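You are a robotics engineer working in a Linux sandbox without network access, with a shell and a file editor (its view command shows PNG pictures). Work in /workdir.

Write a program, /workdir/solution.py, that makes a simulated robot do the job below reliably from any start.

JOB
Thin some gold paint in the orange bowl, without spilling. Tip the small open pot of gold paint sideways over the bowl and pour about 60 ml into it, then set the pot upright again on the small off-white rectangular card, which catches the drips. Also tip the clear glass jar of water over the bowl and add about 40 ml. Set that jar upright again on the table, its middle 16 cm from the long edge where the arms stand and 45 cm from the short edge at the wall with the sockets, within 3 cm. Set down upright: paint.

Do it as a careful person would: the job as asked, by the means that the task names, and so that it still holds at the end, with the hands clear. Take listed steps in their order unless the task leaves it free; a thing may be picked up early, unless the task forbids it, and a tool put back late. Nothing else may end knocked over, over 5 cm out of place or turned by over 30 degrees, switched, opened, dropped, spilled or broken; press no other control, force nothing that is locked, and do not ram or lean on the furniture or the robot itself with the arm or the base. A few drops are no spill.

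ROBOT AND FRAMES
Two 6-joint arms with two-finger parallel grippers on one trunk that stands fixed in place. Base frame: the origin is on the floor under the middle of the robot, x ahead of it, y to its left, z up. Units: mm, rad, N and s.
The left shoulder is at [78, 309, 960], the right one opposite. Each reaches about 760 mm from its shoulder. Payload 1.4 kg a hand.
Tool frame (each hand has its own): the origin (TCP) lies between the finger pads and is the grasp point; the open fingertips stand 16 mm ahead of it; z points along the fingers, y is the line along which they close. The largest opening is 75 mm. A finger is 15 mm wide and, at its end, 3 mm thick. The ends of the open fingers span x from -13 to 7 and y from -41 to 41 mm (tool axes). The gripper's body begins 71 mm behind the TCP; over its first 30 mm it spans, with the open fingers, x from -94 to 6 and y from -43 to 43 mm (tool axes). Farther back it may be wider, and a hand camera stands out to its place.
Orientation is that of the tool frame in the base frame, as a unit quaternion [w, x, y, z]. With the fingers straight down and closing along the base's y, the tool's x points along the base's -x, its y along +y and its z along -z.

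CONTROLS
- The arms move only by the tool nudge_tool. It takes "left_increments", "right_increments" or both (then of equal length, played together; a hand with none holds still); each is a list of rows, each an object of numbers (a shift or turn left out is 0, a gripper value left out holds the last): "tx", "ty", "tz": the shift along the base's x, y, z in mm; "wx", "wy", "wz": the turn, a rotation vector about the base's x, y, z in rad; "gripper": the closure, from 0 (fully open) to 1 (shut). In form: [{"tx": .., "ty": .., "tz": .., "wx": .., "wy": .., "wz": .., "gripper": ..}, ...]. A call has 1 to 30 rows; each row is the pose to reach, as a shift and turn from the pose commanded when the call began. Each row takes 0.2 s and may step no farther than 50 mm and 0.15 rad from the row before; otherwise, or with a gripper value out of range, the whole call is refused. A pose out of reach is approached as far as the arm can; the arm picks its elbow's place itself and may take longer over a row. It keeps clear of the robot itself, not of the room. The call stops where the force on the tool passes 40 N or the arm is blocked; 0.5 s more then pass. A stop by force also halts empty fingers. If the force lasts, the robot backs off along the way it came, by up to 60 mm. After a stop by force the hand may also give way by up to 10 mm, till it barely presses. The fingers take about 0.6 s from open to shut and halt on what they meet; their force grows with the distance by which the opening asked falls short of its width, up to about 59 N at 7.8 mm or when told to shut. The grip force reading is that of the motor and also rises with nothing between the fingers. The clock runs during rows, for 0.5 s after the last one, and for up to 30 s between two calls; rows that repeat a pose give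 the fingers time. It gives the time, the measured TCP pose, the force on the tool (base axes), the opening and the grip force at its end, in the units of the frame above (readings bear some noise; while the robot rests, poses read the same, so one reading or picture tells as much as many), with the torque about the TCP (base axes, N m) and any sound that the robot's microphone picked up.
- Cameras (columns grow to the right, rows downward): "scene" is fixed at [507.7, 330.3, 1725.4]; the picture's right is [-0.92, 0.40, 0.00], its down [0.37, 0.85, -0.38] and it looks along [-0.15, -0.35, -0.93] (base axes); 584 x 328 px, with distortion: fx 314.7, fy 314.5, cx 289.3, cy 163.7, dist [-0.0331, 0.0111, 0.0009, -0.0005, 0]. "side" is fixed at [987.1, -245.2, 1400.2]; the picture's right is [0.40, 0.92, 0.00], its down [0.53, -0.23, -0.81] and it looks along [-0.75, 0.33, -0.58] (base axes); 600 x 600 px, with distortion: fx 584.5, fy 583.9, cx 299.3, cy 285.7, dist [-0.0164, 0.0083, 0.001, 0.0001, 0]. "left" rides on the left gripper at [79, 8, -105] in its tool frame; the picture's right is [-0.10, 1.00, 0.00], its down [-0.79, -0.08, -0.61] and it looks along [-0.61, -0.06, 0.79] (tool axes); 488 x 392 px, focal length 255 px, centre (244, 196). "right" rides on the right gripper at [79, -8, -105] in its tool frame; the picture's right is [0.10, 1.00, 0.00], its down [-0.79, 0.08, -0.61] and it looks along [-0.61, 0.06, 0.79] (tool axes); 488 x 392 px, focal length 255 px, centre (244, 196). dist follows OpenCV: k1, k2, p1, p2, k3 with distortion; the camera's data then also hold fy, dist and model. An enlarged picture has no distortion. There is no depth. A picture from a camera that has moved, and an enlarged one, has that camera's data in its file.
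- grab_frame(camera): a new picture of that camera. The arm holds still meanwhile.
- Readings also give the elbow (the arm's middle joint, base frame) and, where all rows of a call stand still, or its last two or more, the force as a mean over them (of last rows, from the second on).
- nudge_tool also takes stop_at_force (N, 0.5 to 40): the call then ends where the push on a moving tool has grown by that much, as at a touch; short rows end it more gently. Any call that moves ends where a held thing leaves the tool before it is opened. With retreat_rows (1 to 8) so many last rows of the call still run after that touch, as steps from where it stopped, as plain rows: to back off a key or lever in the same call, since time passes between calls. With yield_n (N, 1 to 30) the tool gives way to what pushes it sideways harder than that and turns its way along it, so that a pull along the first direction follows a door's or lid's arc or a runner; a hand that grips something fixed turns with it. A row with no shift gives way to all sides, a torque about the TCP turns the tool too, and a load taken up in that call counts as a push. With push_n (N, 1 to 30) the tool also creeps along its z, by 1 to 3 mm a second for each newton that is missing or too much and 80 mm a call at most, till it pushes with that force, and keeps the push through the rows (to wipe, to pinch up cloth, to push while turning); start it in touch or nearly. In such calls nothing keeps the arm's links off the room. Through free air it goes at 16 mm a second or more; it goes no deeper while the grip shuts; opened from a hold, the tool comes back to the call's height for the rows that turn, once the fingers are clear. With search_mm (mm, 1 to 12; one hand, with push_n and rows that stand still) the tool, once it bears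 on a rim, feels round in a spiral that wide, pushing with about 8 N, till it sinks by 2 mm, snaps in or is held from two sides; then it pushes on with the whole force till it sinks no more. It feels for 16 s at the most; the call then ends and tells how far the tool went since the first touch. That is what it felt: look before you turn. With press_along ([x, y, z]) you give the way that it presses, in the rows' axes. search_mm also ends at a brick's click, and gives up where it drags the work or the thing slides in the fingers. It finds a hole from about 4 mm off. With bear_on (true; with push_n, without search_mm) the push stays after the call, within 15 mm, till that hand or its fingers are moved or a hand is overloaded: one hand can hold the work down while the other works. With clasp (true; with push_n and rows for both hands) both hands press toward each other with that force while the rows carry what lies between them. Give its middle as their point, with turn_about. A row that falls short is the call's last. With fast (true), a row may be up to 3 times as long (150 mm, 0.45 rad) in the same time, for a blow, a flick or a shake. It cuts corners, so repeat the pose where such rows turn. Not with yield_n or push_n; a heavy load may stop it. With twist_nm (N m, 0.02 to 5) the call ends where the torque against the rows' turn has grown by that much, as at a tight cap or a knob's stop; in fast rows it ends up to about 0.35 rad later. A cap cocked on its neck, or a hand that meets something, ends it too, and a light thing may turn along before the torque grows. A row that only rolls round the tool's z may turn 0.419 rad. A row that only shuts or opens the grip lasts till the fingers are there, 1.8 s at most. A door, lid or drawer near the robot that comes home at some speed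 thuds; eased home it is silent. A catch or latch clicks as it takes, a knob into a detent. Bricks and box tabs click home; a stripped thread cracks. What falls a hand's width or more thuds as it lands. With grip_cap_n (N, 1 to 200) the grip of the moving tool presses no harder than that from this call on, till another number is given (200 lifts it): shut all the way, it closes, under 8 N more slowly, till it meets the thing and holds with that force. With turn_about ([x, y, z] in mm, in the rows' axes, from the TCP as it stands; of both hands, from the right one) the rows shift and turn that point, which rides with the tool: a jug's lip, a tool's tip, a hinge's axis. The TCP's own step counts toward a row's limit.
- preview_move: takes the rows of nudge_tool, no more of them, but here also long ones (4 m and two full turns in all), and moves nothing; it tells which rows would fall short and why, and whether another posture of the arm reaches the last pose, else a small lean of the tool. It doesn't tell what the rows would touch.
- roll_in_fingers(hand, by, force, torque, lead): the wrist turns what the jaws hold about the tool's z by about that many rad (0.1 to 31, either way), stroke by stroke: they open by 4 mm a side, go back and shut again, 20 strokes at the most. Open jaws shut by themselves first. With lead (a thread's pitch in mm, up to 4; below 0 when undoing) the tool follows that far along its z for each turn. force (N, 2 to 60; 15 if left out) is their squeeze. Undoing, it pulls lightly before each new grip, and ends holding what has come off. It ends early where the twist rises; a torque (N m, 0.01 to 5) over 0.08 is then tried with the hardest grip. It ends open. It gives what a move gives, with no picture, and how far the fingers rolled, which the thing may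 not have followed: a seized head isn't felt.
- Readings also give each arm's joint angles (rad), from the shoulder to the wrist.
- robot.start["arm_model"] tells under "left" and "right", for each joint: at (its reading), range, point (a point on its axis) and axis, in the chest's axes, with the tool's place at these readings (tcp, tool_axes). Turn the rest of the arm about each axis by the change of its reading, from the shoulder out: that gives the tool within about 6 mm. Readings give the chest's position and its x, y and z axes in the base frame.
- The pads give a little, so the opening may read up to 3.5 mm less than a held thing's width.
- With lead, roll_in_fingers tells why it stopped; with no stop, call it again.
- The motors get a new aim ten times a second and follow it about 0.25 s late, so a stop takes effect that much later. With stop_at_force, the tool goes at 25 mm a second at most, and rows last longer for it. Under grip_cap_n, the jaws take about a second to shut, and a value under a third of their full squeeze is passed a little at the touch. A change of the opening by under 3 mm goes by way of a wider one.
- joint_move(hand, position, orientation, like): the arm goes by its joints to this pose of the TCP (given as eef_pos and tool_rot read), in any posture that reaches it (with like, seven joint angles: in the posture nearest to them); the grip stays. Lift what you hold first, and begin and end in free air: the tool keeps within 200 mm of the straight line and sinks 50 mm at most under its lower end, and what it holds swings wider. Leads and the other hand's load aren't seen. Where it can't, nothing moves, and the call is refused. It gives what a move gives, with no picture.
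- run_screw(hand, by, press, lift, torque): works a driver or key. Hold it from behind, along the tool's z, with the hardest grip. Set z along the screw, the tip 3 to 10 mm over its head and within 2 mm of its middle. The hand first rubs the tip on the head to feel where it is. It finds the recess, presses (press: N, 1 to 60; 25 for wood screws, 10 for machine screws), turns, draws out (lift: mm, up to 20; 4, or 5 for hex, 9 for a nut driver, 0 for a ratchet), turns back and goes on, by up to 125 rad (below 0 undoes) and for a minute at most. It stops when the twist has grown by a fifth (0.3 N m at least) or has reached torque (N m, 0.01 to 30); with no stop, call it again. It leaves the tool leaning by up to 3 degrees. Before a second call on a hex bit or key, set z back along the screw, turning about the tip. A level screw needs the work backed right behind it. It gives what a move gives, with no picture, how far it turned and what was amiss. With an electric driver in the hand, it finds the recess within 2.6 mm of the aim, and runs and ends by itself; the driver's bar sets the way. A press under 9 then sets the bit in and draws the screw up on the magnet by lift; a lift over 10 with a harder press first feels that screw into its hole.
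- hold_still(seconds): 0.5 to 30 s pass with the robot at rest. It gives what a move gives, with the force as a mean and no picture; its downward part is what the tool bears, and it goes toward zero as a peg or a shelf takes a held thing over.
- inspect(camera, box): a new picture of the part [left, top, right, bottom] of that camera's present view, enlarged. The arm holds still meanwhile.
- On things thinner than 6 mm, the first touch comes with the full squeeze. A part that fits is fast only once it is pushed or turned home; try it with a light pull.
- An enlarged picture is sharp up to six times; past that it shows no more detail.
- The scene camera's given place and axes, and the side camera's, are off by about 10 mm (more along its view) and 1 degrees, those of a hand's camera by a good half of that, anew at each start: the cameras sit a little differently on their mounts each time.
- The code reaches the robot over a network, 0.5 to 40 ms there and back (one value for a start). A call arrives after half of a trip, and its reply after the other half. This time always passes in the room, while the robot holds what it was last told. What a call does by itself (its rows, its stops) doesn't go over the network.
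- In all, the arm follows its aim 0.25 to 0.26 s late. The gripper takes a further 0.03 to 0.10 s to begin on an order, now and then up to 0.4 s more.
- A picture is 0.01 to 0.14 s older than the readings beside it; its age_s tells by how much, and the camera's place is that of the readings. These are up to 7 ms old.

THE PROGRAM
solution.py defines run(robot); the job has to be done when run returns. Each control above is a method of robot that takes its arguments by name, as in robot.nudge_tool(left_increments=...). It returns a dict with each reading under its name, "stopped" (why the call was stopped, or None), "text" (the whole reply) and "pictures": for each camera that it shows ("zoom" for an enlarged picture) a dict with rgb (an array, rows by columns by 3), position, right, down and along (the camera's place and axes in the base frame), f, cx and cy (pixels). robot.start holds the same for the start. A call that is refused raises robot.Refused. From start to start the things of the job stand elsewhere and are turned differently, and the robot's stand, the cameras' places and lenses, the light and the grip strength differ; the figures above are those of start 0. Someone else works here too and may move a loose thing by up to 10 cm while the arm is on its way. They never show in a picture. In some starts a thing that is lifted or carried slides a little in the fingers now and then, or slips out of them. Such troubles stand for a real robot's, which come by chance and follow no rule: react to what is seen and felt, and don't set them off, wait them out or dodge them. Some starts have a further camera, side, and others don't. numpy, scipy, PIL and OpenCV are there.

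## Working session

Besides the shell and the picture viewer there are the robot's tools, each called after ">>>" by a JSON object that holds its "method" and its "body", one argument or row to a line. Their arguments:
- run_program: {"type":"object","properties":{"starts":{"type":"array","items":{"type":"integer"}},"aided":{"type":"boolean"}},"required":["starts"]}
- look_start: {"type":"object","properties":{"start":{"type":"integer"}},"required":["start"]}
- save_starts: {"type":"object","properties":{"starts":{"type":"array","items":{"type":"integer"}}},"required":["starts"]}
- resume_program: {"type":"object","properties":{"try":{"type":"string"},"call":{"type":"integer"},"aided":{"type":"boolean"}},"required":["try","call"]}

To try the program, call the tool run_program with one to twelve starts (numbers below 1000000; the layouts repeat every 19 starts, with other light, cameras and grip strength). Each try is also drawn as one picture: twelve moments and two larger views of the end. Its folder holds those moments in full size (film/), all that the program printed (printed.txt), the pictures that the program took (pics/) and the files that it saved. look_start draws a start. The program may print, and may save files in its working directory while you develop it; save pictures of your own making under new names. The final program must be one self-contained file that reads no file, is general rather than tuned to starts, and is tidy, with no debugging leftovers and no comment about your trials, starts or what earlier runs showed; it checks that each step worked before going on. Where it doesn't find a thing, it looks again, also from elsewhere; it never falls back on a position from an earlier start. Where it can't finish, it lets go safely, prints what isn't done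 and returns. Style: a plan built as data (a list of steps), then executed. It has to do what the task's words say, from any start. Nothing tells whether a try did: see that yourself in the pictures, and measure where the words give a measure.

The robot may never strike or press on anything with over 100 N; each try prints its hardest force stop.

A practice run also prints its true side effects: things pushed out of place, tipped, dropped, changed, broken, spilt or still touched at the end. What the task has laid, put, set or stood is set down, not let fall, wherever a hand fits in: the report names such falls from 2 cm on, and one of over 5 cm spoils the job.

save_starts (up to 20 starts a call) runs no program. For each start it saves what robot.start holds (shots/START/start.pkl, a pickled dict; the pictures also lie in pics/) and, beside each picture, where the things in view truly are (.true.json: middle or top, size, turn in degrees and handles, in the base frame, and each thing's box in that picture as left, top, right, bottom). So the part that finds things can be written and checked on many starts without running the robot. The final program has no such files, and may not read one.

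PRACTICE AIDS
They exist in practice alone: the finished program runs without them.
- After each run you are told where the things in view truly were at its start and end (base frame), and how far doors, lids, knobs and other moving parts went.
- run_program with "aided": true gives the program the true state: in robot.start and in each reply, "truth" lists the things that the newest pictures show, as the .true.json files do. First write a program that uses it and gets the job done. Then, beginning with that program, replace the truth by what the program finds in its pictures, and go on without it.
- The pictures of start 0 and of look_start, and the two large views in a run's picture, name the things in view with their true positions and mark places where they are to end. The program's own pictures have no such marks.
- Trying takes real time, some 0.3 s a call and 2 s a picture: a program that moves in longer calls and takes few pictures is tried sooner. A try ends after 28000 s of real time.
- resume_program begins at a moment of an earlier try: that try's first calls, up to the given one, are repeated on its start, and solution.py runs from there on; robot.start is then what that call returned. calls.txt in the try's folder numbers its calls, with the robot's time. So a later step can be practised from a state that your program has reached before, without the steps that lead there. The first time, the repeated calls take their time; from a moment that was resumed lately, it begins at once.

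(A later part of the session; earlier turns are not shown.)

```bash
cd /workdir/dev; cat p4_room.py; cat p3_arm.py
```

```text
# ---------------------------------------------------------------- choosing poses

GRASP = Pose(44 * UP, hand_axes(0, 48 * DEG))
CARRY_HEIGHT = 80.0


def standing(place, azimuth, height=0.0):
    return Pose(at_height(place, height), rotation(azimuth * UP))


def backed(pose, distance):
    return pose.shifted(-distance * pose.R[:, 2])


class Room:
    """What is known of the table and the things on it, and how much room they leave a hand."""

    HAND = np.array([[0, 39, 14, 8], [-8, 42, -15, 14], [-15, 47, -40, 20], [-15, 55, -65, 22], [-60, 50, -66, 18]])
    HAND = np.vstack([HAND, HAND * [1, -1, 1, 1],
                      [[-44, 0, -85, 45], [-44, 0, -130, 42], [-44, 0, -185, 48], [84, 0, -112, 27]]])
    CAMERA = HAND[-1, :3]
    BEAM_EDGE, BEAM_ROOM, SHOULDER_ROOM = np.array([135.0, 860.0]), 52.0, 95.0

    def __init__(self):
        self.places = {}
        self.front = None
        self.wall = None

    def spots(self, near=None, reach=0.0):
        """Places where a thing may stand, all or those within reach of a place."""
        spots = plane_grid(TableMap.CORNER, np.array(TableMap.SHAPE) // 4, step=4).reshape(-1, 3)
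        depth = (spots - self.front.point) @ self.front.inward
        spots = spots[(depth > 5) & (depth < 400)]
        return spots if near is None else spots[np.linalg.norm(spots - at_height(near, 0), axis=1) < reach]

    @staticmethod
    def balls(arm, pose):
        """Centres and radii of balls that cover the hand and what it holds."""
        held = np.zeros((0, 3)) if arm.load is None else arm.load.pose.apply(arm.load.thing.hull())
        return pose.apply(np.vstack([Room.HAND[:, :3], held])), np.r_[Room.HAND[:, 3], np.zeros(len(held))]

    def clearance(self, arm, pose, joints, spared):
        """The least room that the arm has at this pose: to things, the wall, the robot's body and its joints' ends."""
        camera = arm.chain.forward(joints).apply(self.CAMERA)
        gaps = [2 + 200 * max(arm.chain.margin(joints), 0),
                np.linalg.norm(np.maximum(camera[[0, 2]] - self.BEAM_EDGE, 0)) - self.BEAM_ROOM,
                np.linalg.norm((camera - arm.foot)[:2]) - self.SHOULDER_ROOM]
        centres, radii = self.balls(arm, pose)
        if self.wall is not None:
            gaps.append(((centres - self.wall.point) @ self.wall.inward - radii).min())
        for thing, place in self.places.items():
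            if thing not in spared:
                aside = np.linalg.norm((centres - place.p)[:, :2], axis=1) - thing.radius
                above = centres[:, 2] - TABLE_Z - thing.height
                gaps.append((np.hypot(aside.clip(0), above.clip(0)) - radii).min())
        return min(gaps)

    def choose(self, arm, options, spared=()):
        """Of the options, each a choice, its poses and its price, the choice that is roomiest for its price."""
        best, least = None, np.inf
        for choice, poses, price in sorted(options, key=lambda option: option[2]):
            path = arm.solve(poses) if price < least else None
            if path is not None:
                room = min(self.clearance(arm, pose, joints, (CARD, *spared)) for pose, joints in zip(poses, path))
                if room > 1 and np.exp(-room / 15) + price < least:
                    best, least = choice, np.exp(-room / 15) + price
        if best is None:
            raise Trouble(f"the {arm.side} arm has no room")
        return best

    def route(self, arm, goal):
        """Rows to the goal: straight there, or up, across and down."""
        start = arm.pose
        options = []
        for price, extra in ((0, None), (0.03, 0), (0.06, 35), (0.09, 75)):
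            corners = [start, goal]
            if extra is not None:
                top = max(start.p[2], goal.p[2]) + extra
                corners[1:1] = [end.shifted((top - end.p[2]) * UP) for end in corners if top > end.p[2] + 1]
            rows = [row for a, b in zip(corners, corners[1:]) for row in arm.between(a, b)]
            options.append((rows, [row for row in rows if np.linalg.norm(row.p - start.p) > 15] or rows[-1:], price))
        return self.choose(arm, options)

    def overlook(self, arm, place):
        """A pose from which the empty hand's camera looks down on the place, clear of the fingers."""
        options = []
        for pitch in (0, 9, 18, 28, 38):
            for turn in (0, -25, 25):
                axes = hand_axes(bearing(place - arm.foot) + turn * DEG, pitch * DEG)
                pose = Pose(at_height(place, 40) - axes @ (arm.lens.p + 285 * np.array([-0.34, 0, 0.94])), axes)
                options.append((pose, [pose], abs(pitch - 16) / 150 + abs(turn) / 250))
        return self.choose(arm, options)

    def grasp_azimuth(self, arm, vessel, place, grasp):
        """The side from which the hand best takes the vessel at a place, or leaves it there."""
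        options = []
        for turn in range(-80, 81, 8):
            azimuth = bearing(place - arm.foot) + turn * DEG
            pose = standing(place, azimuth) @ grasp
            poses = [backed(pose, 75).shifted(50 * UP), backed(pose, 75), backed(pose, 35), pose,
                     pose.shifted(CARRY_HEIGHT * UP)]
            options.append((azimuth, poses, 0.25 * (turn * DEG) ** 2))
        return self.choose(arm, options, (vessel,))

    def tipped(self, arm, pouring, stance, tilt):
        """The tool's pose with the held vessel's lip over the bowl, tipped by tilt."""
        azimuth, aside = stance
        toward = heading(azimuth + aside)
        axes = rotation(tilt * np.cross(UP, toward)) @ rotation(azimuth * UP)
        lip = axes @ (pouring.lip * heading(aside) + arm.load.thing.height * UP)
        pose = arm.holding(Pose(self.places[BOWL].p + pouring.lead * toward - lip, axes))
        centres, radii = self.balls(arm, pose)
        room = np.interp(tilt, np.array([0, 45, 62]) * DEG, [35, 22, 15])
        return pose.shifted((TABLE_Z + BOWL.height + room - (centres[:, 2] - radii).min()) * UP)

    def stance(self, arm, pouring):
        """The hand's azimuth for a pour, and how far aside from that the vessel tips.

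        Squarely sideways is best: then a turn of the vessel between the pads does not change its tilt.
        """
        options = []
        for turn in range(-60, 61, 12):
            for aside in (-90, -78, -66, 66, 78, 90):
                stance = bearing(self.places[BOWL].p - arm.foot) + turn * DEG, aside * DEG
                poses = [self.tipped(arm, pouring, stance, part * pouring.tilt) for part in (0, 0.4, 0.75, 1.08)]
                options.append((stance, poses, 0.2 * (turn * DEG) ** 2 + (90 - abs(aside)) / 80))
        return self.choose(arm, options, (BOWL,))

# ---------------------------------------------------------------- the arms

class Chain:
    """The kinematics of one arm, in the base frame."""

    JOINTS = [0, 1, 3, 4, 5, 6]
    STIFFNESS = np.array([80e3, 80e3, 80e3, 20e3, 20e3, 20e3])

    def __init__(self, start, side):
        model = start["arm_model"][side]
        chest = Pose(np.array(start["chest position"]), np.array(start["chest axes"]).T)
        self.home = np.array(model["at"])[self.JOINTS]
        self.low, self.high = np.array(model["range"])[self.JOINTS].T
        self.points = chest.apply(np.array(model["point"])[self.JOINTS])
        axes = np.array(model["axis"])[self.JOINTS] @ chest.R.T
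        self.axes = axes / np.linalg.norm(axes, axis=1)[:, None]
        self.tool = chest @ Pose(np.array(model["tcp"]), Rotation.from_matrix(np.array(model["tool_axes"]).T).as_matrix())

    def _walk(self, joints):
        link, points, axes = Pose(np.zeros(3), np.eye(3)), [], []
        for point, axis, angle in zip(self.points, self.axes, joints - self.home):
            points.append(link.apply(point))
            axes.append(link.R @ axis)
            turn = rotation(axis * angle)
            link = link @ Pose(point - turn @ point, turn)
        return link @ self.tool, np.array(points), np.array(axes)

    def forward(self, joints):
        return self._walk(joints)[0]

    def inverse(self, pose, joints):
        """The joint angles for the pose that are nearest to the given ones, or None."""
        weights = np.array([1, 1, 1, 200, 200, 200.0])
        for _ in range(30):
            now, points, axes = self._walk(joints)
            error = now.offset_to(pose) * weights
            if np.linalg.norm(error) < 0.1:
                return joints
            jacobian = np.c_[np.cross(axes, now.p - points), axes].T * weights[:, None]
            step = np.linalg.solve(jacobian.T @ jacobian + 25 * np.eye(6), jacobian.T @ error)
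            joints = np.clip(joints + step * min(1, 0.5 / np.abs(step).max()), self.low, self.high)
        return None

    def sag(self, joints, weight):
        """How far the soft joints give under a weight in the hand."""
        pose, points, axes = self._walk(joints)
        return -weight * np.cross(axes, pose.p - points)[:, 2] / self.STIFFNESS

    def margin(self, joints):
        return np.minimum(joints - self.low, self.high - joints).min()


class Calibration:
    """A Kalman filter for the map's place and scale, the joints' offsets and the cameras' mounts."""

    PIVOT = np.array([450.0, 0.0, TABLE_Z])
    JOINTS = {"left": slice(7, 13), "right": slice(19, 25)}
    MOUNT = {"left": slice(13, 19), "right": slice(25, 31)}

    def __init__(self):
        arm = [0.025, 0.012, 0.015, 0.045, 0.04, 0.04] + [5.0, 4.0, 8.0] + [0.007] * 3
        self.spread = np.array([20, 20, 1.5, 0.004, 0.006, 0.02, 0.012] + 2 * arm)
        self.state = np.zeros(len(self.spread))
        self.covariance = np.diag(self.spread ** 2)

    @property
    def scale(self):
        return 1 + self.state[6]

    def to_map(self, pose, state):
        turn = rotation(state[3:6])
        return Pose(self.PIVOT + state[:3] + (1 + state[6]) * turn @ (pose.p - self.PIVOT), turn @ pose.R)

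    def to_base(self, pose):
        turn = rotation(self.state[3:6]).T
        return Pose(self.PIVOT + turn @ (pose.p - self.PIVOT - self.state[:3]) / self.scale, turn @ pose.R)

    def loosen(self, side, angle):
        index = np.arange(len(self.state))[self.JOINTS[side]]
        self.covariance[index, index] += angle ** 2

    def absorb(self, misfit, noise):
        """Take in a measurement, given by its misfit for a state; refuse one that is far off."""
        base = misfit(self.state)
        slope = np.array([(misfit(self.state + step) - base) / step.sum() for step in np.diag(self.spread / 100)]).T
        spread = slope @ self.covariance @ slope.T + noise
        if base @ np.linalg.solve(spread, base) > 80:
            return False
        gain = self.covariance @ slope.T @ np.linalg.inv(spread)
        self.state = self.state - gain @ base
        self.covariance = self.covariance - gain @ spread @ gain.T
        return True


class Load(NamedTuple):
    """A thing in the hand, with its pose in the tool's frame."""
    thing: Thing
    pose: Pose


class Arm:
    """One arm with its camera, moved by poses in the map's frame."""

    FINGERTIPS = np.array([[5.5, -39.1, 16.0], [5.5, 39.1, 16.0]])
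    FINGER = np.array([[7, -1, 19], [7, 6, 19], [-12, -1, 17], [7, 35, -58], [7, 35, -80], [-55, -2, -60.0]])
    RAIL = np.array([[7, -75, -59], [7, 75, -59], [20, -75, -100], [20, 75, -100.0]])
    ROW_TIME, ROW_SHIFT, ROW_TURN = 0.2, 47.0, 0.135

    def __init__(self, robot, side, calibration):
        self.robot, self.side, self.calibration = robot, side, calibration
        self.chain = Chain(robot.start, side)
        self.foot = at_height(self.chain.points[0], 0)
        self.reply = robot.start
        self.aim = self._read_pose()
        self.target = self.joints
        self.trim = np.zeros(6)
        self.weight = 0.0
        self.load = None
        self.first_view = View(robot.start["pictures"][side])
        self.lens = self.aim.inverse() @ self.first_view.pose
        self.backdrop = self.first_view.rgb.max(-1)
        self.placed_views = 0
        self.knows_fingertips = False

    def read(self, name):
        return self.reply[f"{self.side}_{name}"]

    def _read_pose(self):
        w, x, y, z = self.read("tool_rot")
        return Pose(np.array(self.read("eef_pos")), Rotation.from_quat([x, y, z, w]).as_matrix())

    @property
    def joints(self):
        return np.array(self.read("joint angles"))[Chain.JOINTS]

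    @property
    def joint_offsets(self):
        return self.calibration.state[Calibration.JOINTS[self.side]]

    def _true(self, pose, state):
        bent = self.chain.forward(self.joints + state[Calibration.JOINTS[self.side]])
        return self.calibration.to_map(bent @ self.chain.forward(self.joints).inverse() @ pose, state)

    def _mount_error(self, state):
        error = state[Calibration.MOUNT[self.side]]
        return Pose(error[:3], rotation(error[3:]))

    @property
    def pose(self):
        return self._true(self._read_pose(), self.calibration.state)

    @property
    def mount(self):
        return self.lens @ self._mount_error(self.calibration.state)

    @property
    def tilt(self):
        return np.arccos(min(1.0, (self.pose @ self.load.pose).R[2, 2]))

    def holding(self, pose):
        """The tool's pose that puts the held thing at this pose."""
        return pose @ self.load.pose.inverse()

    def grips(self, thing):
        return abs(self.read("finger_gap") - 2 * thing.radius + 2) < 6 and self.read("grasp_force") > 15

    def solve(self, poses):
        """The joint readings that go with a run of poses, or None if one is out of reach."""
        joints, path = self.joints + self.joint_offsets, []
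        for pose in poses:
            joints = self.chain.inverse(self.calibration.to_base(pose), joints)
            if joints is None:
                return None
            path.append(joints - self.joint_offsets)
        return path

    def _aim(self, joints, weight):
        return self.chain.forward(joints + self.trim - self.chain.sag(joints, weight))

    def _nudge(self, aims, **extra):
        names = ("tx", "ty", "tz", "wx", "wy", "wz")
        rows = [dict(zip(names, map(float, self.aim.offset_to(aim))), **extra) for aim in aims]
        self.reply = self.robot.nudge_tool(**{f"{self.side}_increments": rows})
        self.aim = aims[-1]
        if "commanded pose is now the measured one" in self.reply["text"]:
            self.aim = self._read_pose()
        if self.reply["stopped"] or "out of reach" in self.reply["text"]:
            self.target = self.joints
            raise Trouble(f"the {self.side} arm stopped short: {self.reply['stopped'] or 'out of reach'}")

    def follow_joints(self, path, weight=None):
        """Run through joint readings, one a row, while the weight allowed for passes to a new one."""
        weights = np.linspace(self.weight, self.weight if weight is None else weight, len(path) + 1)[1:]
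        aims = [self.aim]
        for joints, borne in zip(path, weights):
            last, step = aims[-1], aims[-1].offset_to(self._aim(joints, borne))
            count = 1 + int(max(np.linalg.norm(step[:3]) / self.ROW_SHIFT, np.linalg.norm(step[3:]) / self.ROW_TURN))
            aims += [last.moved(step * (row + 1) / count) for row in range(count)]
        self.target, self.weight = path[-1], weights[-1]
        for first in range(1, len(aims), 30):
            self._nudge(aims[first:first + 30])

    def follow(self, poses, weight=None):
        path = self.solve(poses)
        if path is None:
            raise Trouble(f"the {self.side} arm cannot reach a pose")
        self.follow_joints(path + path[-1:], weight)

    def between(self, start, goal, speed=130.0, spin=0.4):
        """Rows from one pose to another, swinging about the arm's foot."""
        swing = bearing(goal.p - self.foot) - bearing(start.p - self.foot)

        def swung(pose, angle):
            turn = rotation(angle * UP)
            return Pose(self.foot + turn @ (pose.p - self.foot), turn @ pose.R)

        def at(part):
            return swung(start.moved(offset * part), swing * part)

        offset = start.offset_to(swung(goal, -swing))
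        paces = 20 * np.array([at(part).offset_to(at(part + 0.05)) for part in (0, 0.5, 0.95)])
        seconds = max(np.linalg.norm(paces[:, :3], axis=1).max() / speed, np.linalg.norm(paces[:, 3:], axis=1).max() / spin)
        return [at(part) for part in eased(max(2, int(np.ceil(seconds / self.ROW_TIME))))]

    def go(self, goal, speed=130.0):
        self.follow(self.between(self.pose, goal, speed))

    def make_up_lag(self, share):
        """Lead the coming moves by a share of what the joints lag behind now."""
        self.trim = np.clip(self.trim + share * (self.target - self.joints), -2.5 * DEG, 2.5 * DEG)

    def bear(self, weight):
        self.follow_joints([self.target] * 4, weight)

    def grip(self, closure):
        self._nudge([self.aim] * 3, gripper=closure)

    def wait(self, seconds):
        self.reply = self.robot.hold_still(seconds=seconds)

    def _hidden(self, hulls):
        """The pixels that these hulls, given in the tool's frame, cover in the hand's picture."""
        view = self.first_view.placed(self.mount)
        hidden = np.zeros(view.free.shape, np.uint8)
        for hull in hulls:
            cv2.fillConvexPoly(hidden, cv2.convexHull(view.project(hull).round().astype(np.int32)), 1)
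        return hidden > 0

    def past_load(self, view):
        """The view without what the held thing hides."""
        if self.load is None:
            return view
        view = view.placed(view.pose)
        view.free = view.free & ~self._hidden([self.load.pose.apply(self.load.thing.hull(2))])
        return view

    def look(self, table):
        """A picture from the hand, placed on the map; it also refines the calibration."""
        raw = View(self.robot.grab_frame(camera=self.side)["pictures"][self.side])
        if not self.knows_fingertips and self.read("finger_gap") > 74:
            self.backdrop = np.maximum(self.backdrop, raw.rgb.max(-1))
            self.knows_fingertips = self.placed_views > 0 and self._find_fingertips()
        finger = self.FINGER + [0, self.read("finger_gap") / 2, 0]
        raw.free = ~self._hidden([finger, finger * [1, -1, 1], self.RAIL])

        def expected(state):
            return self._true(raw.pose @ self._mount_error(state), state)

        self.calibration.loosen(self.side, 0.1 * DEG)
        for rough in (False, True)[self.placed_views < 2:]:
            found = table.locate(self.past_load(raw).placed(expected(self.calibration.state)), rough)
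            if found is not None:
                pose, covariance = found
                noise = 2 * covariance + np.diag([0.6] * 3 + [0.15 * DEG] * 3) ** 2
                if self.calibration.absorb(lambda state: expected(state).offset_to(pose), noise):
                    self.placed_views += 1
                    break
        return raw.placed(expected(self.calibration.state))

    def _find_fingertips(self):
        """Fix the camera's mount from where the open fingertips show."""

        def expected(state):
            return self.first_view.placed(self.lens @ self._mount_error(state)).project(self.FINGERTIPS)

        tips = [fingertip(self.backdrop, guess) for guess in expected(self.calibration.state)]
        if any(tip is None for tip in tips):
            return False
        return self.calibration.absorb(lambda state: (expected(state) - tips).ravel(), np.diag([0.7, 1.2] * 2) ** 2)


def fingertip(brightness, guess):
    """The topmost pixel of the dark finger near the guess, or None."""
    u, v = guess.round().astype(int)
    window = brightness[v - 26:v + 38, u - 30:u + 30].astype(np.float32)
    dark, light = np.percentile(window[-8:], 15), np.median(window[:15])
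    _, labels = cv2.connectedComponents((window < (dark + light) / 2).astype(np.uint8), connectivity=4)
    if light < 2 * dark or not labels[-1].any():
        return None
    rows, columns = np.nonzero(labels == np.bincount(labels[-1][labels[-1] > 0]).argmax())
    top = rows < rows.min() + 5
    if rows.min() == 0 or top.sum() > 40:
        return None
    return np.array([columns[top].mean() + u - 30, rows.min() + v - 26.5])
```

```bash
cd /workdir/dev; cat p1_geometry.py; cat p2_find.py
```

```text
"""Thin the gold paint: pour 60 ml of paint and 40 ml of water into the orange bowl.

The scene camera gives a top view of the veined table. Each picture from a hand is matched to
that view, which calibrates the arms; all places are given in the frame of that view (mm, rad).
"""
import copy
from typing import NamedTuple

import cv2
import numpy as np
from scipy.optimize import least_squares
from scipy.spatial.transform import Rotation

TABLE_Z = 750.0
UP = np.array([0.0, 0.0, 1.0])
DEG = np.pi / 180


class Trouble(Exception):
    """A step did not work."""


# ---------------------------------------------------------------- geometry

def rotation(vector):
    return cv2.Rodrigues(np.asarray(vector, float))[0]


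def rotation_vector(matrix):
    return Rotation.from_matrix(matrix).as_rotvec()


def heading(angle):
    return np.array([np.cos(angle), np.sin(angle), 0.0])


def bearing(vector):
    return np.arctan2(vector[1], vector[0])


def at_height(place, height):
    return np.array([place[0], place[1], TABLE_Z + height])


def apart(a, b):
    return np.linalg.norm((a - b)[:2])


def meet_table(eye, rays):
    return eye + rays * (TABLE_Z - eye[2]) / np.minimum(rays[:, 2:], -1e-3)


def unit_circle(count):
    angles = np.linspace(0, 2 * np.pi, count, endpoint=False)
    return np.c_[np.cos(angles), np.sin(angles), np.zeros(count)]


class Pose(NamedTuple):
    p: np.ndarray
    R: np.ndarray

    def __matmul__(self, other):
        return Pose(self.p + self.R @ other.p, self.R @ other.R)

    def inverse(self):
        return Pose(-self.R.T @ self.p, self.R.T)

    def apply(self, points):
        return np.asarray(points) @ self.R.T + self.p

    def shifted(self, shift):
        return Pose(self.p + shift, self.R)

    def offset_to(self, other):
        """Shift and turn, in the outer axes, that take this pose to the other."""
        return np.r_[other.p - self.p, rotation_vector(other.R @ self.R.T)]

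    def moved(self, offset):
        return Pose(self.p + offset[:3], rotation(offset[3:]) @ self.R)


def hand_axes(azimuth, pitch):
    """Tool axes with the fingers closing level, leaning by pitch from straight down toward azimuth."""
    return rotation(azimuth * UP) @ rotation([0, -pitch, 0]) @ np.diag([-1.0, 1.0, -1.0])


def eased(count):
    """Fractions of a move, row by row, with a soft start and end."""
    return 0.5 - 0.5 * np.cos(np.pi * np.arange(1, count + 1) / count)


# ---------------------------------------------------------------- pictures

class View:
    """A picture with its camera."""

    def __init__(self, picture):
        self.rgb = np.ascontiguousarray(picture["rgb"], np.uint8)
        u, _, vt = np.linalg.svd(np.array([picture["right"], picture["down"], picture["along"]], float).T)
        self.pose = Pose(np.array(picture["position"], float), u @ vt)
        self.f = picture["f"]
        self.K = np.array([[self.f, 0, picture["cx"] - 0.5],
                           [0, picture.get("fy", self.f), picture["cy"] - 0.5], [0, 0, 1.0]])
        self.dist = np.array(picture.get("dist", np.zeros(5)), float)
        self.size = np.array(self.rgb.shape[1::-1])
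        self.free = np.ones(self.rgb.shape[:2], bool)

    def placed(self, pose):
        view = copy.copy(self)
        view.pose = pose
        return view

    def project(self, points):
        """Pixels of the points; those behind the camera land far outside the picture."""
        local = (np.asarray(points, float) - self.pose.p) @ self.pose.R
        depth = np.maximum(local[..., 2], 1e-3)
        x, y = (local[..., 0] / depth).clip(-9, 9), (local[..., 1] / depth).clip(-9, 9)
        if self.dist.any():
            k1, k2, p1, p2, k3 = self.dist
            r2 = np.minimum(x * x + y * y, 3)
            gain = 1 + r2 * (k1 + r2 * (k2 + r2 * k3))
            x, y = (x * gain + 2 * p1 * x * y + p2 * (r2 + 2 * x * x),
                    y * gain + p1 * (r2 + 2 * y * y) + 2 * p2 * x * y)
        return np.stack([self.K[0, 0] * x + self.K[0, 2], self.K[1, 1] * y + self.K[1, 2]], -1)

    def on_table(self, pixels):
        flat = cv2.undistortPoints(np.asarray(pixels, float).reshape(-1, 1, 2), self.K, self.dist).reshape(-1, 2)
        return meet_table(self.pose.p, np.c_[flat, np.ones(len(flat))] @ self.pose.R.T)

    def sees(self, pixels):
        inside = ((pixels > 2) & (pixels < self.size - 3)).all(-1)
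        index = np.where(inside[..., None], pixels, 0).round().astype(int)
        return inside & self.free[index[..., 1], index[..., 0]]


def sample(image, pixels):
    """Bilinear values of the image at an array of pixels of any shape."""
    flat = np.asarray(pixels, np.float32).reshape(-1, 2)
    padded = np.zeros((-(-len(flat) // 1024) * 1024, 2), np.float32)
    padded[:len(flat)] = flat
    values = cv2.remap(image, padded.reshape(-1, 1024, 2), None, cv2.INTER_LINEAR, borderMode=cv2.BORDER_REPLICATE)
    return values.reshape(len(padded), -1)[:len(flat)].reshape(pixels.shape[:-1] + image.shape[2:])


def blur(image, sigma):
    return cv2.GaussianBlur(np.asarray(image, np.float32), (0, 0), sigma)


def plane_grid(corner, shape, height=0.0, step=1.0):
    x, y = np.meshgrid(corner[0] + step * np.arange(shape[0]), corner[1] + step * np.arange(shape[1]), indexing="ij")
    return np.stack([x, y, np.full_like(x, TABLE_Z + height)], -1)


def veins(rgb, valid):
    """The fine pattern of a surface, without its shading."""
    weight = valid.astype(np.float32)
    grey = np.log(rgb.astype(np.float32).mean(-1) + 12) * weight

    def mean(image, sigma):
        return blur(image, sigma) / np.maximum(blur(weight, sigma), 1e-3)

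    detail = (mean(grey, 1.2) - mean(grey, 7)) * weight
    return np.clip(detail / (np.sqrt(mean(detail ** 2, 14)) + 0.02), -2.5, 2.5)


def top_view(whole, parts):
    """One sharp picture of the table, as if taken straight down, from enlarged parts of a whole one."""
    grid = plane_grid(TableMap.CORNER, TableMap.SHAPE)
    coarse = sample(whole.rgb, whole.project(grid)).astype(np.float32)
    total, weights = 0.01 * coarse, np.full(TableMap.SHAPE, 0.01, np.float32)
    for part in parts:
        pixels = part.project(grid)
        weight = np.minimum(pixels, part.size - 1 - pixels).min(-1).clip(0, 25).astype(np.float32)
        if weight.any():
            fine = sample(part.rgb, pixels).astype(np.float32)
            exposure = blur(coarse * weight[..., None], 40) / (blur(fine * weight[..., None], 40) + 1e-3)
            total += weight[..., None] * fine * exposure
            weights += weight
    eye = whole.pose.p
    cy, cx = eye[:2] - TableMap.CORNER + 0.5
    top = View(dict(rgb=(total / weights[..., None]).clip(0, 255), position=eye, right=[0, 1, 0], down=[1, 0, 0],
                    along=[0, 0, -1], f=eye[2] - TABLE_Z, cx=cx, cy=cy))
    top.free = weights > 1
    return top


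class TableMap:
    """A top view of the table at 1 mm a pixel, against which pictures are placed."""

    CORNER, SHAPE = np.array([200.0, -900.0]), (680, 1560)
    PATCH = 16

    def __init__(self, top):
        self.eye = top.pose.p
        pixels = top.project(plane_grid(self.CORNER, self.SHAPE))
        self.known = top.sees(pixels)
        self.pattern = veins(sample(top.rgb, pixels), self.known)

    def _usable(self, view, grid):
        pixels = view.project(grid)
        grain = ((grid - view.pose.p) ** 2).sum(-1) / max(view.pose.p[2] - TABLE_Z, 1) / view.f
        return pixels, view.sees(pixels) & (grain < 3.5)

    def _matches(self, view, reach):
        """Pairs of a place on the table and the pixel that shows it."""
        half, places, spots = self.PATCH, [], []
        known = self.known[::8, ::8]
        rows, columns = np.nonzero(self._usable(view, plane_grid(self.CORNER, known.shape, step=8))[1] & known)
        if len(rows) < 40:
            return np.zeros((0, 3)), np.zeros((0, 2))
        first = 8 * np.array([rows.min(), columns.min()])
        shape = 8 * np.array([rows.max(), columns.max()]) - first + 1
        pixels, valid = self._usable(view, plane_grid(self.CORNER + first, shape))
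        rgb = sample(view.rgb, pixels)
        valid &= rgb.min(-1) > 0.45 * np.percentile(rgb.min(-1)[valid], 75)
        pattern = veins(rgb, valid)
        stride = int(np.clip(np.sqrt(valid.sum() / 300), 8, 24))
        for i in range(half, shape[0] - half, stride):
            for j in range(half, shape[1] - half, stride):
                patch = np.s_[i - half:i + half + 1, j - half:j + half + 1]
                if valid[patch].mean() < 0.85 or pattern[patch].std() < 0.3:
                    continue
                low = np.maximum(first + (i, j) - half - reach, 0)
                high = first + (i, j) + half + reach + 1
                fit = cv2.matchTemplate(self.pattern[low[0]:high[0], low[1]:high[1]], pattern[patch],
                                        cv2.TM_CCOEFF_NORMED)
                _, best, _, (b, a) = cv2.minMaxLoc(fit)
                if best > 0.55 and 0 < a < fit.shape[0] - 1 and 0 < b < fit.shape[1] - 1:
                    peak = (a + vertex(fit[a - 1:a + 2, b]), b + vertex(fit[a, b - 1:b + 2]))
                    places.append(at_height(self.CORNER + low + peak + half, 0))
                    spots.append(pixels[i, j])
        return np.reshape(places, (-1, 3)), np.reshape(spots, (-1, 2))

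    def locate(self, view, rough):
        """The pose from which the picture was taken and its covariance, or None."""
        offset = np.zeros(6)
        for reach, tolerance in ((70, 3.5), (14, 1.8), (5, 1.0))[0 if rough else 1:]:
            current = view.placed(view.pose.moved(offset))
            places, spots = self._matches(current, reach)
            if len(places) < 12:
                return None
            _, agree = cv2.findHomography(current.on_table(spots)[:, :2], places[:, :2], cv2.RANSAC, tolerance,
                                          maxIters=5000)
            if agree is None or agree.sum() < 12:
                return None
            places, spots = places[agree.ravel() > 0], spots[agree.ravel() > 0]

            def misfit(x):
                seen = view.placed(view.pose.moved(x)).on_table(spots)
                return np.r_[(seen - places)[:, :2].ravel(), x[:3] / 30, x[3:] / 0.15]

            fit = least_squares(misfit, offset, loss="soft_l1", x_scale=[1] * 3 + [0.005] * 3)
            offset = fit.x
        if np.std(fit.fun[:-6]) > 0.7:
            return None
        return view.pose.moved(offset), np.linalg.inv(fit.jac.T @ fit.jac)

    def lean(self, views):
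        """The turn of the top view's camera that makes the map agree in shape with these pictures."""
        sets = []
        for view in views:
            found = self.locate(view, rough=True)
            if found is not None:
                view = view.placed(found[0])
                sets.append((view, *self._matches(view, 4)))

        def misfit(x):
            errors = [x[:2] / 0.02]
            for (view, places, spots), offset in zip(sets, x[2:].reshape(-1, 6)):
                rays = (places - self.eye) @ rotation([*x[:2], 0]).T
                errors.append((view.placed(view.pose.moved(offset)).on_table(spots) - meet_table(self.eye, rays)).ravel())
            return np.concatenate(errors)

        best = least_squares(misfit, np.zeros(2 + 6 * len(sets)), loss="cauchy", f_scale=0.7, x_scale="jac")
        return np.array([0, 0, 0, *best.x[:2], 0])


def vertex(three):
    """Where the parabola through three values peaks, from the middle one."""
    bend = three[0] - 2 * three[1] + three[2]
    return 0.5 * (three[0] - three[2]) / bend if bend < -1e-9 else 0.0


# ---------------------------------------------------------------- finding things

class Ring(NamedTuple):
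    """A level circle on a thing: an edge, or a stripe of half width band. Only its near arc may show."""
    height: float
    radius: float
    band: float = 0.0
    arc: float = np.pi

    def lines(self, eye):
        angles = bearing(eye) + np.linspace(-self.arc, self.arc, int(13 * self.arc))
        return [np.c_[self.radius * np.cos(angles), self.radius * np.sin(angles), np.full(len(angles), self.height)]]


class Wall(NamedTuple):
    """An upright round wall, which shows as two straight lines."""
    low: float
    high: float
    radius: float
    band: float = 0.0

    def lines(self, eye):
        half = np.arccos(self.radius / max(np.hypot(*eye[:2]), self.radius))
        heights = np.linspace(self.low, self.high, 11)[:, None] * UP
        return [self.radius * heading(bearing(eye) + side * half) + heights for side in (-1, 1)]


class Sheet(NamedTuple):
    """A level rectangle."""
    height: float
    length: float
    width: float
    band: float = 0.0

    def lines(self, eye):
        corners = np.array([[1, 1, 2], [-1, 1, 2], [-1, -1, 2], [1, -1, 2]]) * [self.length, self.width, self.height] / 2
        return [np.linspace(a, b, 17)[2:-2] for a, b in zip(corners, np.roll(corners, 1, 0))]


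class Thing(NamedTuple):
    """The size and looks of a thing: its outline, the score that proves it, and the colour inside one of its fills."""
    name: str
    radius: float
    height: float
    parts: tuple
    proof: float
    colour: tuple
    colour_spread: tuple
    fills: tuple
    yaws: tuple = (0.0,)

    def hull(self, margin=0.0):
        rim = (self.radius + margin) * unit_circle(12)
        return np.vstack([rim + height * UP for height in (-margin, self.height / 2, self.height + margin)])


BOWL = Thing("bowl", 59.5, 51, (Ring(51, 58.3),), 0.7, (0.50, 0.60), (0.12, 0.25), (Ring(51, 58.3),))
POT = Thing("paint pot", 30, 86, (Ring(70, 23.3, 1.5), Ring(2.5, 26.3, arc=1.3), Wall(8, 45, 28.2)), 0.46,
            (0.25, 1.05), (0.09, 0.25), (Ring(50, 26.5), Ring(26, 26.5)))
JAR = Thing("water jar", 36, 90, (Ring(89, 31.7, 2.2), Ring(0.5, 33, arc=1.3), Ring(2, 31.5, 2.2, arc=1.3),
                                  Wall(30, 70, 35), Wall(6, 28, 32.6)), 0.32,
            (-0.06, 0.0), (0.03, 0.035), (Ring(41.6, 32.5), Ring(29, 32.5)))
CARD = Thing("card", 70, 3, (Sheet(3, 120, 72),), 0.6, (0.05, 0.07), (0.018, 0.03), (Sheet(3, 120, 72),),
             tuple(np.arange(12) * 15 * DEG))
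THINGS = (BOWL, POT, JAR, CARD)
BOWL_DEPTHS, BOWL_RADII, BOWL_VOLUMES = (5, 16.5, 23, 51), (38.5, 43.5, 46, 56), (0, 57, 99, 330)


class Sighting(NamedTuple):
    pose: Pose
    score: float


def likeness(view, thing):
    """How near each pixel is to the thing's colour, 0 to 1, with the table taken as grey."""
    shade = blur(np.log(view.rgb + 12.0), 1.0)
    chroma = shade[..., :2] - shade[..., 1:]
    light = np.where(view.free, view.rgb.min(-1), 0)
    chroma -= np.median(chroma[light >= np.percentile(light[view.free], 65)], 0)
    return np.exp(-0.5 * (((chroma - thing.colour) / thing.colour_spread) ** 2).sum(-1)).astype(np.float32)


def outline(parts, pose, eye):
    """The short pieces of line that the parts show to the eye: their middles, spans and bands."""
    pieces = []
    for part in parts:
        for line in part.lines(pose.inverse().apply(eye)):
            line = pose.apply(line)
            pieces.append(np.c_[(line[1:] + line[:-1]) / 2, line[1:] - line[:-1], np.full(len(line) - 1, part.band)])
    pieces = np.vstack(pieces)
    return pieces[:, :3], pieces[:, 3:6], pieces[:, 6]


def outline_scores(view, parts, pose, offsets, softness):
    """How well the picture shows the parts, up to 1, for each offset from the pose. Both its directions must agree."""
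    middles, spans, bands = outline(parts, pose, view.pose.p)
    scale = view.f / np.linalg.norm(middles - view.pose.p, axis=-1)
    shade = blur(np.log(view.rgb + 12.0), max(0.6, 0.7 * softness * scale.mean()))
    along = view.project(middles + spans / 2) - view.project(middles - spans / 2)
    lengths = np.linalg.norm(along, axis=-1) + 1e-6
    shares = along ** 2 / lengths[:, None]
    along *= (np.maximum(1.0, scale * np.maximum(1.6 * bands, softness)) / lengths)[:, None]
    across = along[:, ::-1] * [1, -1]
    turns = Rotation.from_rotvec(offsets[:, 3:]).as_matrix()
    pivot = middles.mean(0)
    pixels = view.project((middles - pivot) @ turns.transpose(0, 2, 1) + pivot + offsets[:, None, :3])
    middle, left, right, ahead, behind = (sample(shade, pixels + step) for step in (0, across, -across, along, -along))
    edge, slope, stripe, bump = ((change ** 2).sum(-1) for change in (
        left - right, ahead - behind, 2 * middle - left - right, 2 * middle - ahead - behind))
    wanted, other = np.where(bands > 0, stripe, edge), np.where(bands > 0, bump + 0.3 * edge, slope)
    shown = view.sees(pixels)
    scores = (shown * (wanted - other) / (wanted + other + 0.03 ** 2)) @ shares
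    return np.sort(scores / np.maximum(shown @ shares, 0.45 * shares.sum(0)), 1) @ [0.75, 0.25]


def fit(view, parts, pose, freedoms, reach):
    """The pose that best explains the picture, within reach along the freedoms; in doubt, the nearer one."""
    best = np.zeros(len(freedoms))
    for step, count in ((1.5, int(reach / 1.5)), (0.6, 3), (0.2, 3)):
        grid = best + step * np.mgrid[(slice(-count, count + 1),) * len(freedoms)].reshape(len(freedoms), -1).T
        scores = outline_scores(view, parts, pose, grid @ freedoms, max(0.7 * step, 0.5))
        index = np.argmax(scores - 0.003 * np.linalg.norm(grid, axis=1))
        best = grid[index]
    pivot = Pose(outline(parts, pose, view.pose.p)[0].mean(0), pose.R)
    return Sighting(pivot.moved(best @ freedoms) @ pivot.inverse() @ pose, scores[index])


def on_table(thing):
    """The freedoms of a thing that stands on the table."""
    return np.diag([1, 1, 0, 0, 0, 0.02])[[0, 1, 5] if len(thing.yaws) > 1 else [0, 1]]


def colour_scores(view, like, fill, centres, yaw):
    """How much more of the colour there is inside the fill than around it, at each centre."""
    rim = np.vstack(fill.lines(np.ones(3)))[::2] @ rotation(yaw * UP).T
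    shares = []
    for size in (0.8, 1.35):
        pixels = view.project(centres[:, None] + rim * [size, size, 1])
        shown = view.sees(pixels)
        shares.append((sample(like, pixels) * shown).sum(1) / np.maximum(shown.sum(1), 0.5 * len(rim)))
    return shares[0] - shares[1]


def search(view, thing, centres):
    """The likeliest pose of the thing, standing near one of the centres, or None."""
    like = likeness(view, thing)
    centres = centres[sample(blur(like, 8), view.project(centres + thing.fills[0].height * UP)) > 0.03]
    if not len(centres):
        return None
    scores = np.max([[colour_scores(view, like, fill, centres, yaw) for yaw in thing.yaws] for fill in thing.fills], 0)
    best, found = 0.14, None
    for _ in range(4):
        turn, index = np.unravel_index(scores.argmax(), scores.shape)
        if scores[turn, index] < 0.1:
            break
        sighting = fit(view, thing.parts, Pose(centres[index], rotation(thing.yaws[turn] * UP)), on_table(thing), 12)
        if sighting.score > thing.proof and sighting.score * scores[turn, index] > best:
            best, found = sighting.score * scores[turn, index], sighting.pose
        scores[:, np.linalg.norm(centres - centres[index], axis=1) < 30] = 0
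    return found


def content(view, bowl):
    """The millilitres in the bowl, from where the orange of its far wall meets the liquid."""
    heights = np.arange(7, 42, 0.25)
    radii = np.interp(heights, BOWL_DEPTHS, BOWL_RADII)
    bowl = fit(view, BOWL.parts, bowl, on_table(BOWL), 9).pose
    around = np.array([heading(bearing(bowl.p - view.pose.p) + turn) for turn in np.linspace(-50, 50, 41) * DEG])
    pixels = view.project(bowl.p + radii[:, None, None] * around + heights[:, None, None] * UP)
    shade, shown = np.log(sample(view.rgb, pixels) + 6.0), view.sees(pixels)
    redness = np.ma.array(shade[..., 0] - shade[..., 1], mask=~shown)
    rises = redness[10:] - redness[:-10]
    steps = np.convolve(np.ma.median(rises, axis=1).filled(0) * (rises.count(1) > 9), np.ones(7) / 7, "same")
    return np.interp(heights[steps.argmax() + 5], BOWL_DEPTHS, BOWL_VOLUMES) if steps.max() > 0.06 else 0.0


class Edge(NamedTuple):
    point: np.ndarray
    inward: np.ndarray


def table_edge(view, near, inward, reach, length, turns):
    """The straight line at which the table's veins end, within reach of a point, or None."""
    shade = blur(np.log(view.rgb.mean(-1) + 12), 1.0)
    depths, strip = np.arange(-reach, reach), 30
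    best, edge = 0.22, None
    for turn in turns:
        normal = rotation(turn * UP) @ inward
        along = np.arange(-length / 2, length / 2, 2)[:, None] * np.cross(UP, normal)
        pixels = view.project(near + depths[:, None, None] * normal + along)
        grey, shown = sample(shade, pixels), view.sees(pixels)
        count = np.where(shown.mean(1) > 0.3, shown.sum(1), np.nan)
        veined = ((cv2.morphologyEx(grey, cv2.MORPH_BLACKHAT, np.ones((1, 7))) > 0.07) * shown).sum(1) / count
        step = np.abs(cv2.blur(np.roll(grey, 2, 0) - np.roll(grey, -2, 0), (15, 1)))
        straight = (step / (step + 0.05) * shown).sum(1) / count
        means = np.convolve(veined, np.ones(strip) / strip, "valid")
        inner, outer = means[strip:-1], means[:-strip - 1]
        scores = np.nan_to_num(straight[strip:-strip] * inner / (inner + outer + 0.05))
        if scores.max() > best:
            best, edge = scores.max(), Edge(near + depths[scores.argmax() + strip] * normal, normal)
    return edge
```

```bash
cd /workdir/dev; cat d_log.py x_content.py x_watch.py x_which.py lg.py; ls /workdir /workdir/runs* | head -60
```

```text
# ======== development logging (not part of the final program)
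import pickle, time, traceback, sys
np.set_printoptions(precision=1,suppress=True,linewidth=200)
LOG=[]; MOVES=[]; OUT=open('log.txt','w'); T0=time.time(); CUR={}
def say(*a): print('%4d %5.1f'%(time.time()-T0,CUR.get('t',0)),*a,file=OUT,flush=True)
def keep(tag,view,a=None,**k):
    LOG.append(dict(tag=tag,t=CUR.get('t'),view=dict(vars(view),pose=tuple(view.pose),free=np.packbits(view.free)),tool=None if a is None else tuple(a.pose),
        side=None if a is None else a.side,load=None if a is None or a.load is None else (a.load.thing.name,tuple(a.load.pose)),gap=None if a is None else a.read('finger_gap'),
        places={t.name:tuple(p) for t,p in CUR['job'].room.places.items()},truth=CUR.get('truth'),**k))
_print=print
def print(*a,**k):
    _print(*a,**k)
    if 'file' not in k: say('PRINT',*a)
class Spy:
    def __init__(s,r): s._r=r; s.start=r.start; s.Refused=r.Refused
    def __getattr__(s,n):
        f=getattr(s._r,n)
        def g(**k):
            r=f(**k); CUR['t']=r.get('time_s',CUR.get('t',0)); CUR['truth']=r.get('truth')
            if r.get('stopped'): say('STOPPED',n,r['stopped'],repr(r['text'][-400:]))
            if 'heard' in r['text'] or 'sound' in r['text']: say('SOUND',[l for l in r['text'].split('\n') if 'heard' in l or 'sound' in l])
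            return r
        return g
def wrap(cls,name,after=None,before=None):
    f=getattr(cls,name)
    def g(self,*a,**k):
        if before: before(self,*a,**k)
        r=f(self,*a,**k)
        if after: after(self,r,*a,**k)
        return r
    setattr(cls,name,g)
def caller():
    return '>'.join(f.name for f in traceback.extract_stack() if hasattr(Job,f.name))
def after_look(a,v,table):
    keep(caller(),v,a,n=a.placed_views); tr=[(t['centre'],t['tilt']) for t in (CUR.get('truth') or []) if a.load is not None and t['name']=={POT:'poster paint jar',JAR:'rinsing jar'}[a.load.thing]]
    ves='' if a.load is None else a.pose@a.load.pose
    say('look',len(LOG)-1,caller(),a.placed_views,a.knows_fingertips,'gap',a.read('finger_gap'),*([] if a.load is None else ['ves',ves.apply(a.load.thing.height/2*UP),round(np.arccos(min(1,ves.R[2,2]))/DEG,1),tr]))
def after_follow(a,r,path,weight=None):
    MOVES.append(dict(side=a.side,path=np.array(path),trim=a.trim.copy(),weight=a.weight,got=a.joints,sag=a.chain.sag(a.joints,1.0),force=a.read('force'),held=a.load is not None,who=caller()))
    e=a.chain.forward(a.target).offset_to(a.chain.forward(a.joints)); R=a.chain.forward(a.target).R
    say('  move',a.side[0],len(path),a.pose.p.round(),'err',e[:3],'lat %.1f'%(e[:3]@R[:,1]),e[3:]/DEG,'F',a.read('force'),a.read('finger_gap'))
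wrap(Arm,'look',after_look); wrap(Arm,'follow_joints',after_follow)
wrap(Arm,'grip',lambda a,r,c:say('  grip',c,a.read('finger_gap'),a.read('grasp_force'),a.pose.p))
wrap(Job,'scene',lambda j,r:keep('top',r))
wrap(Job,'hunt',None,lambda j,t:say('HUNT',t.name))
wrap(Job,'note',lambda j,r,v,t:say('note',{t.name:p.p[:2] for t,p in j.room.places.items()}))
_fit=fit
def fit(view,parts,pose,freedoms,reach):
    r=_fit(view,parts,pose,freedoms,reach); who=caller()
    if 'note' not in who: say('  fit',who.split('>')[-1],[t.name for t in THINGS if t.parts==parts],reach,r.pose.p-pose.p,round(float(r.score),2))
    return r
wrap(Job,'let_flow',lambda j,r,a,p,s,t:say('  POURED',p.vessel.name,'asked %.1f got %.1f'%(t/DEG,j.reached[p]/DEG)))
wrap(Job,'recover',None,lambda j:say('RECOVER'))
wrap(Room,'grasp_azimuth',lambda r,az,a,v,p,g:say('  azimuth',round(az/DEG),'radial',round(bearing(p-a.foot)/DEG)))
wrap(Room,'stance',lambda r,s,a,*k:say('  stance',np.array(s)/DEG,'radial',round(bearing(r.places[BOWL].p-a.foot)/DEG)))
_init=Job.__init__
def init(self,robot): CUR['job']=self; _init(self,robot)
Job.__init__=init
_run=run
def run(robot):
    try: _run(Spy(robot))
    except BaseException: say(traceback.format_exc()); print(traceback.format_exc()[-300:])
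    finally:
        j=CUR['job']; say('END',None if j.room.wall is None else j.jar_spot(),'scale %.3f'%j.calibration.scale,j.lean/DEG,{t.name:p.p[:2] for t,p in j.room.places.items()})
        pickle.dump(LOG,open('log.pkl','wb')); pickle.dump(MOVES,open('moves.pkl','wb'))
_content=content
def content(view,bowl):
    r=_content(view,bowl); say('  CONTENT %.1f'%r); return r
# per layout: (paint mode, paint tilt, water mode, water tilt)
VAR={0:('table',80.4,None,0),7:('table',76,None,0),12:('table',84,None,0),8:('bowl',80.4,'table',69),3:('bowl',76,'table',69),18:('bowl',84,'table',71)}
SHORTFALL=-1000
_pour=Job.pour; _stays=Job.bowl_stays; _content=content
def content(view,bowl):
    r=_content(view,bowl); say('  CONTENT %.1f'%r); return r
def pour(self,pouring):
    global SHORTFALL
    pm,pt,wm,wt=VAR[layout(self.robot)]
    mode,t=(pm,pt) if pouring is PAINT else (wm,wt)
    self.pick_up(pouring); pouring=pouring._replace(tilt=t*DEG)
    if mode=='table':
        real=self.room.places[BOWL]; other=BOWL._replace(name='real bowl'); self.room.places[other]=real; self.room.places[BOWL]=standing(self.taken_from[pouring.vessel],0)
        Job.bowl_stays=lambda *a:True
    try: _pour(self,pouring)
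    except Trouble as e:
        if 'missing' not in str(e): raise
    if mode=='table': Job.bowl_stays=_stays; self.room.places[BOWL]=real; del self.room.places[other]
PLAN=[(n,{_pour:pour}.get(s,s),*a) for n,s,*a in PLAN]
_run2=run
def run(robot):
    if VAR[layout(robot)][2] is None: del PLAN[7:]
    _run2(robot)
LAYOUTS={0: [372.0, -78.0], 1: [535.0, -65.0], 2: [396.0, -10.0], 3: [514.0, -149.0], 4: [472.0, -87.0], 5: [433.0, -28.0], 6: [487.0, -78.0], 7: [351.0, -91.0], 8: [325.0, -58.0], 9: [469.0, -35.0], 10: [455.0, -57.0], 11: [482.0, -56.0], 12: [499.0, 17.0], 13: [421.0, -65.0], 14: [441.0, 29.0], 15: [512.0, -87.0], 16: [570.0, -58.0], 17: [460.0, -16.0], 18: [604.0, -28.0]}
def layout(robot):
    c=[t['centre'] for t in robot.start['truth'] if t['name']=='bead bowl'][0]
    return min(LAYOUTS,key=lambda n:np.hypot(LAYOUTS[n][0]-c[0],LAYOUTS[n][1]-c[1]))
import pickle, numpy as np, cv2
from core import *
def mkview(d):
    v=View.__new__(View); v.__dict__.update(d); v.pose=Pose(*d['pose'])
    if v.free is None: v.free=np.ones(v.rgb.shape[:2],bool)
    elif v.free.ndim==1: v.free=np.unpackbits(v.free)[:v.rgb.shape[0]*v.rgb.shape[1]].reshape(v.rgb.shape[:2])>0
    return v
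def load(run):
    L=pickle.load(open(f'/workdir/runs/{run}/log.pkl','rb'))
    for l in L:
        if 'view' in l: l['view']=mkview(l['view'])
        if l.get('tool') is not None: l['tool']=Pose(*l['tool'])
    return L
def dots(im,uv,col=(255,0,0),r=12):
    for u,v in np.asarray(uv).reshape(-1,2):
        if abs(u)<5000 and abs(v)<5000: cv2.circle(im,(int(round(u*16)),int(round(v*16))),r,col,-1,cv2.LINE_AA,4)
def sheet(items,cols,w,out='/workdir/m.png'):
    ims=[]
    for t,im in items:
        im=cv2.resize(im,(w,int(im.shape[0]*w/im.shape[1])),interpolation=cv2.INTER_AREA if w<im.shape[1] else cv2.INTER_CUBIC)
        if im.ndim==2: im=np.repeat(im[...,None],3,-1)
        cv2.putText(im,str(t),(3,14),0,0.5,(255,0,255),1,cv2.LINE_AA); ims.append(im)
    rows=[]
    for i in range(0,len(ims),cols):
        r=ims[i:i+cols]; H=max(a.shape[0] for a in r); R=np.zeros((H,w*cols,3),np.uint8)
        for j,a in enumerate(r): R[:a.shape[0],j*w:(j+1)*w]=a
        rows.append(R)
    cv2.imwrite(out,np.vstack(rows)[...,::-1])
/workdir:
dev
dev_bak1
m.png
m_obj.png
m_p.png
m_scene0.png
m_scene1.png
m_scene2.png
m_scene3.png
m_w.png
pics
runs
shots
solution.py
start0

/workdir/runs:
002_start12
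003_start0
005_start0
005_start13
005_start4
006_start0
007_start0
008_start20
008_start21
008_start22
008_start23
008_start24
008_start25
008_start26
008_start27
008_start28
008_start29
008_start30
008_start31
009_start0
009_start21
009_start26
009_start28
010_start0
010_start13
010_start2
010_start4
010_start7
010_start9
011_start38
011_start40
011_start45
011_start47
011_start50
011_start51
012_start57
012_start59
012_start64
012_start66
012_start69
012_start70
013_start76
```

```bash
cd /workdir; ls runs | tail -22; grep -h -E "stance|fit (spot|glimpse).*bowl|POURED" runs/013_start*/log.txt | cut -c1-130 | head -70
```

```text
011_start50
011_start51
012_start57
012_start59
012_start64
012_start66
012_start69
012_start70
013_start76
013_start79
013_start83
013_start84
013_start88
013_start94
014_start100
014_start101
014_start103
014_start105
014_start106
014_start96
014_start98
014_start99
 203  58.8   fit spot ['bowl'] 21 [0. 1. 0.] 0.99
 261  86.3   stance [-26.  90.] radial -26
 504 113.7   POURED paint pot asked 80.4 got 80.5
 198  60.9   fit spot ['bowl'] 21 [-0.4  0.8  0. ] 0.98
 252  89.1   stance [-43.7  90. ] radial -44
 285  99.9   fit spot ['bowl'] 21 [ 0.  -1.8  0. ] 0.96
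 486 117.0   POURED paint pot asked 76.0 got 76.1
 600 160.8   fit spot ['bowl'] 21 [-2.2  0.5  0. ] 0.98
 742 243.7   stance [-0.6 90. ] radial 11
 833 267.4   POURED water jar asked 69.0 got 69.0
 222  58.4   fit spot ['bowl'] 21 [-0.6  1.2  0. ] 0.98
 278  86.4   stance [-36.6  90. ] radial -37
 509 112.5   POURED paint pot asked 76.0 got 76.7
 195  58.2   fit spot ['bowl'] 21 [0.  0.7 0. ] 0.99
 254  86.3   stance [-42.8 -90. ] radial -55
 275  96.5   fit spot ['bowl'] 21 [ 0.6 -1.   0. ] 0.89
 446 114.6   POURED paint pot asked 80.4 got 80.6
 585 157.5   fit spot ['bowl'] 21 [-2.6 -0.4  0. ] 0.96
 636 185.6   stance [ 51.8 -90. ] radial 16
 719 207.1   POURED water jar asked 69.0 got 68.7
 197  58.1   fit spot ['bowl'] 21 [-0.8  0.6  0. ] 0.99
 251  85.7   stance [-44.5 -78. ] radial -20
 480 115.0   POURED paint pot asked 84.0 got 84.2
 218  61.3   fit spot ['bowl'] 21 [-2.2  0.9  0. ] 0.96
 270  88.5   stance [-31.9 -90. ] radial -32
 296  98.4   fit spot ['bowl'] 21 [-1.8  0.6  0. ] 0.79
 500 117.5   POURED paint pot asked 84.0 got 84.0
 641 162.8   fit spot ['bowl'] 21 [ 1.5 -1.3  0. ] 0.94
 691 190.8   stance [  9.1 -90. ] radial 9
 794 212.5   POURED water jar asked 71.0 got 71.0
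```

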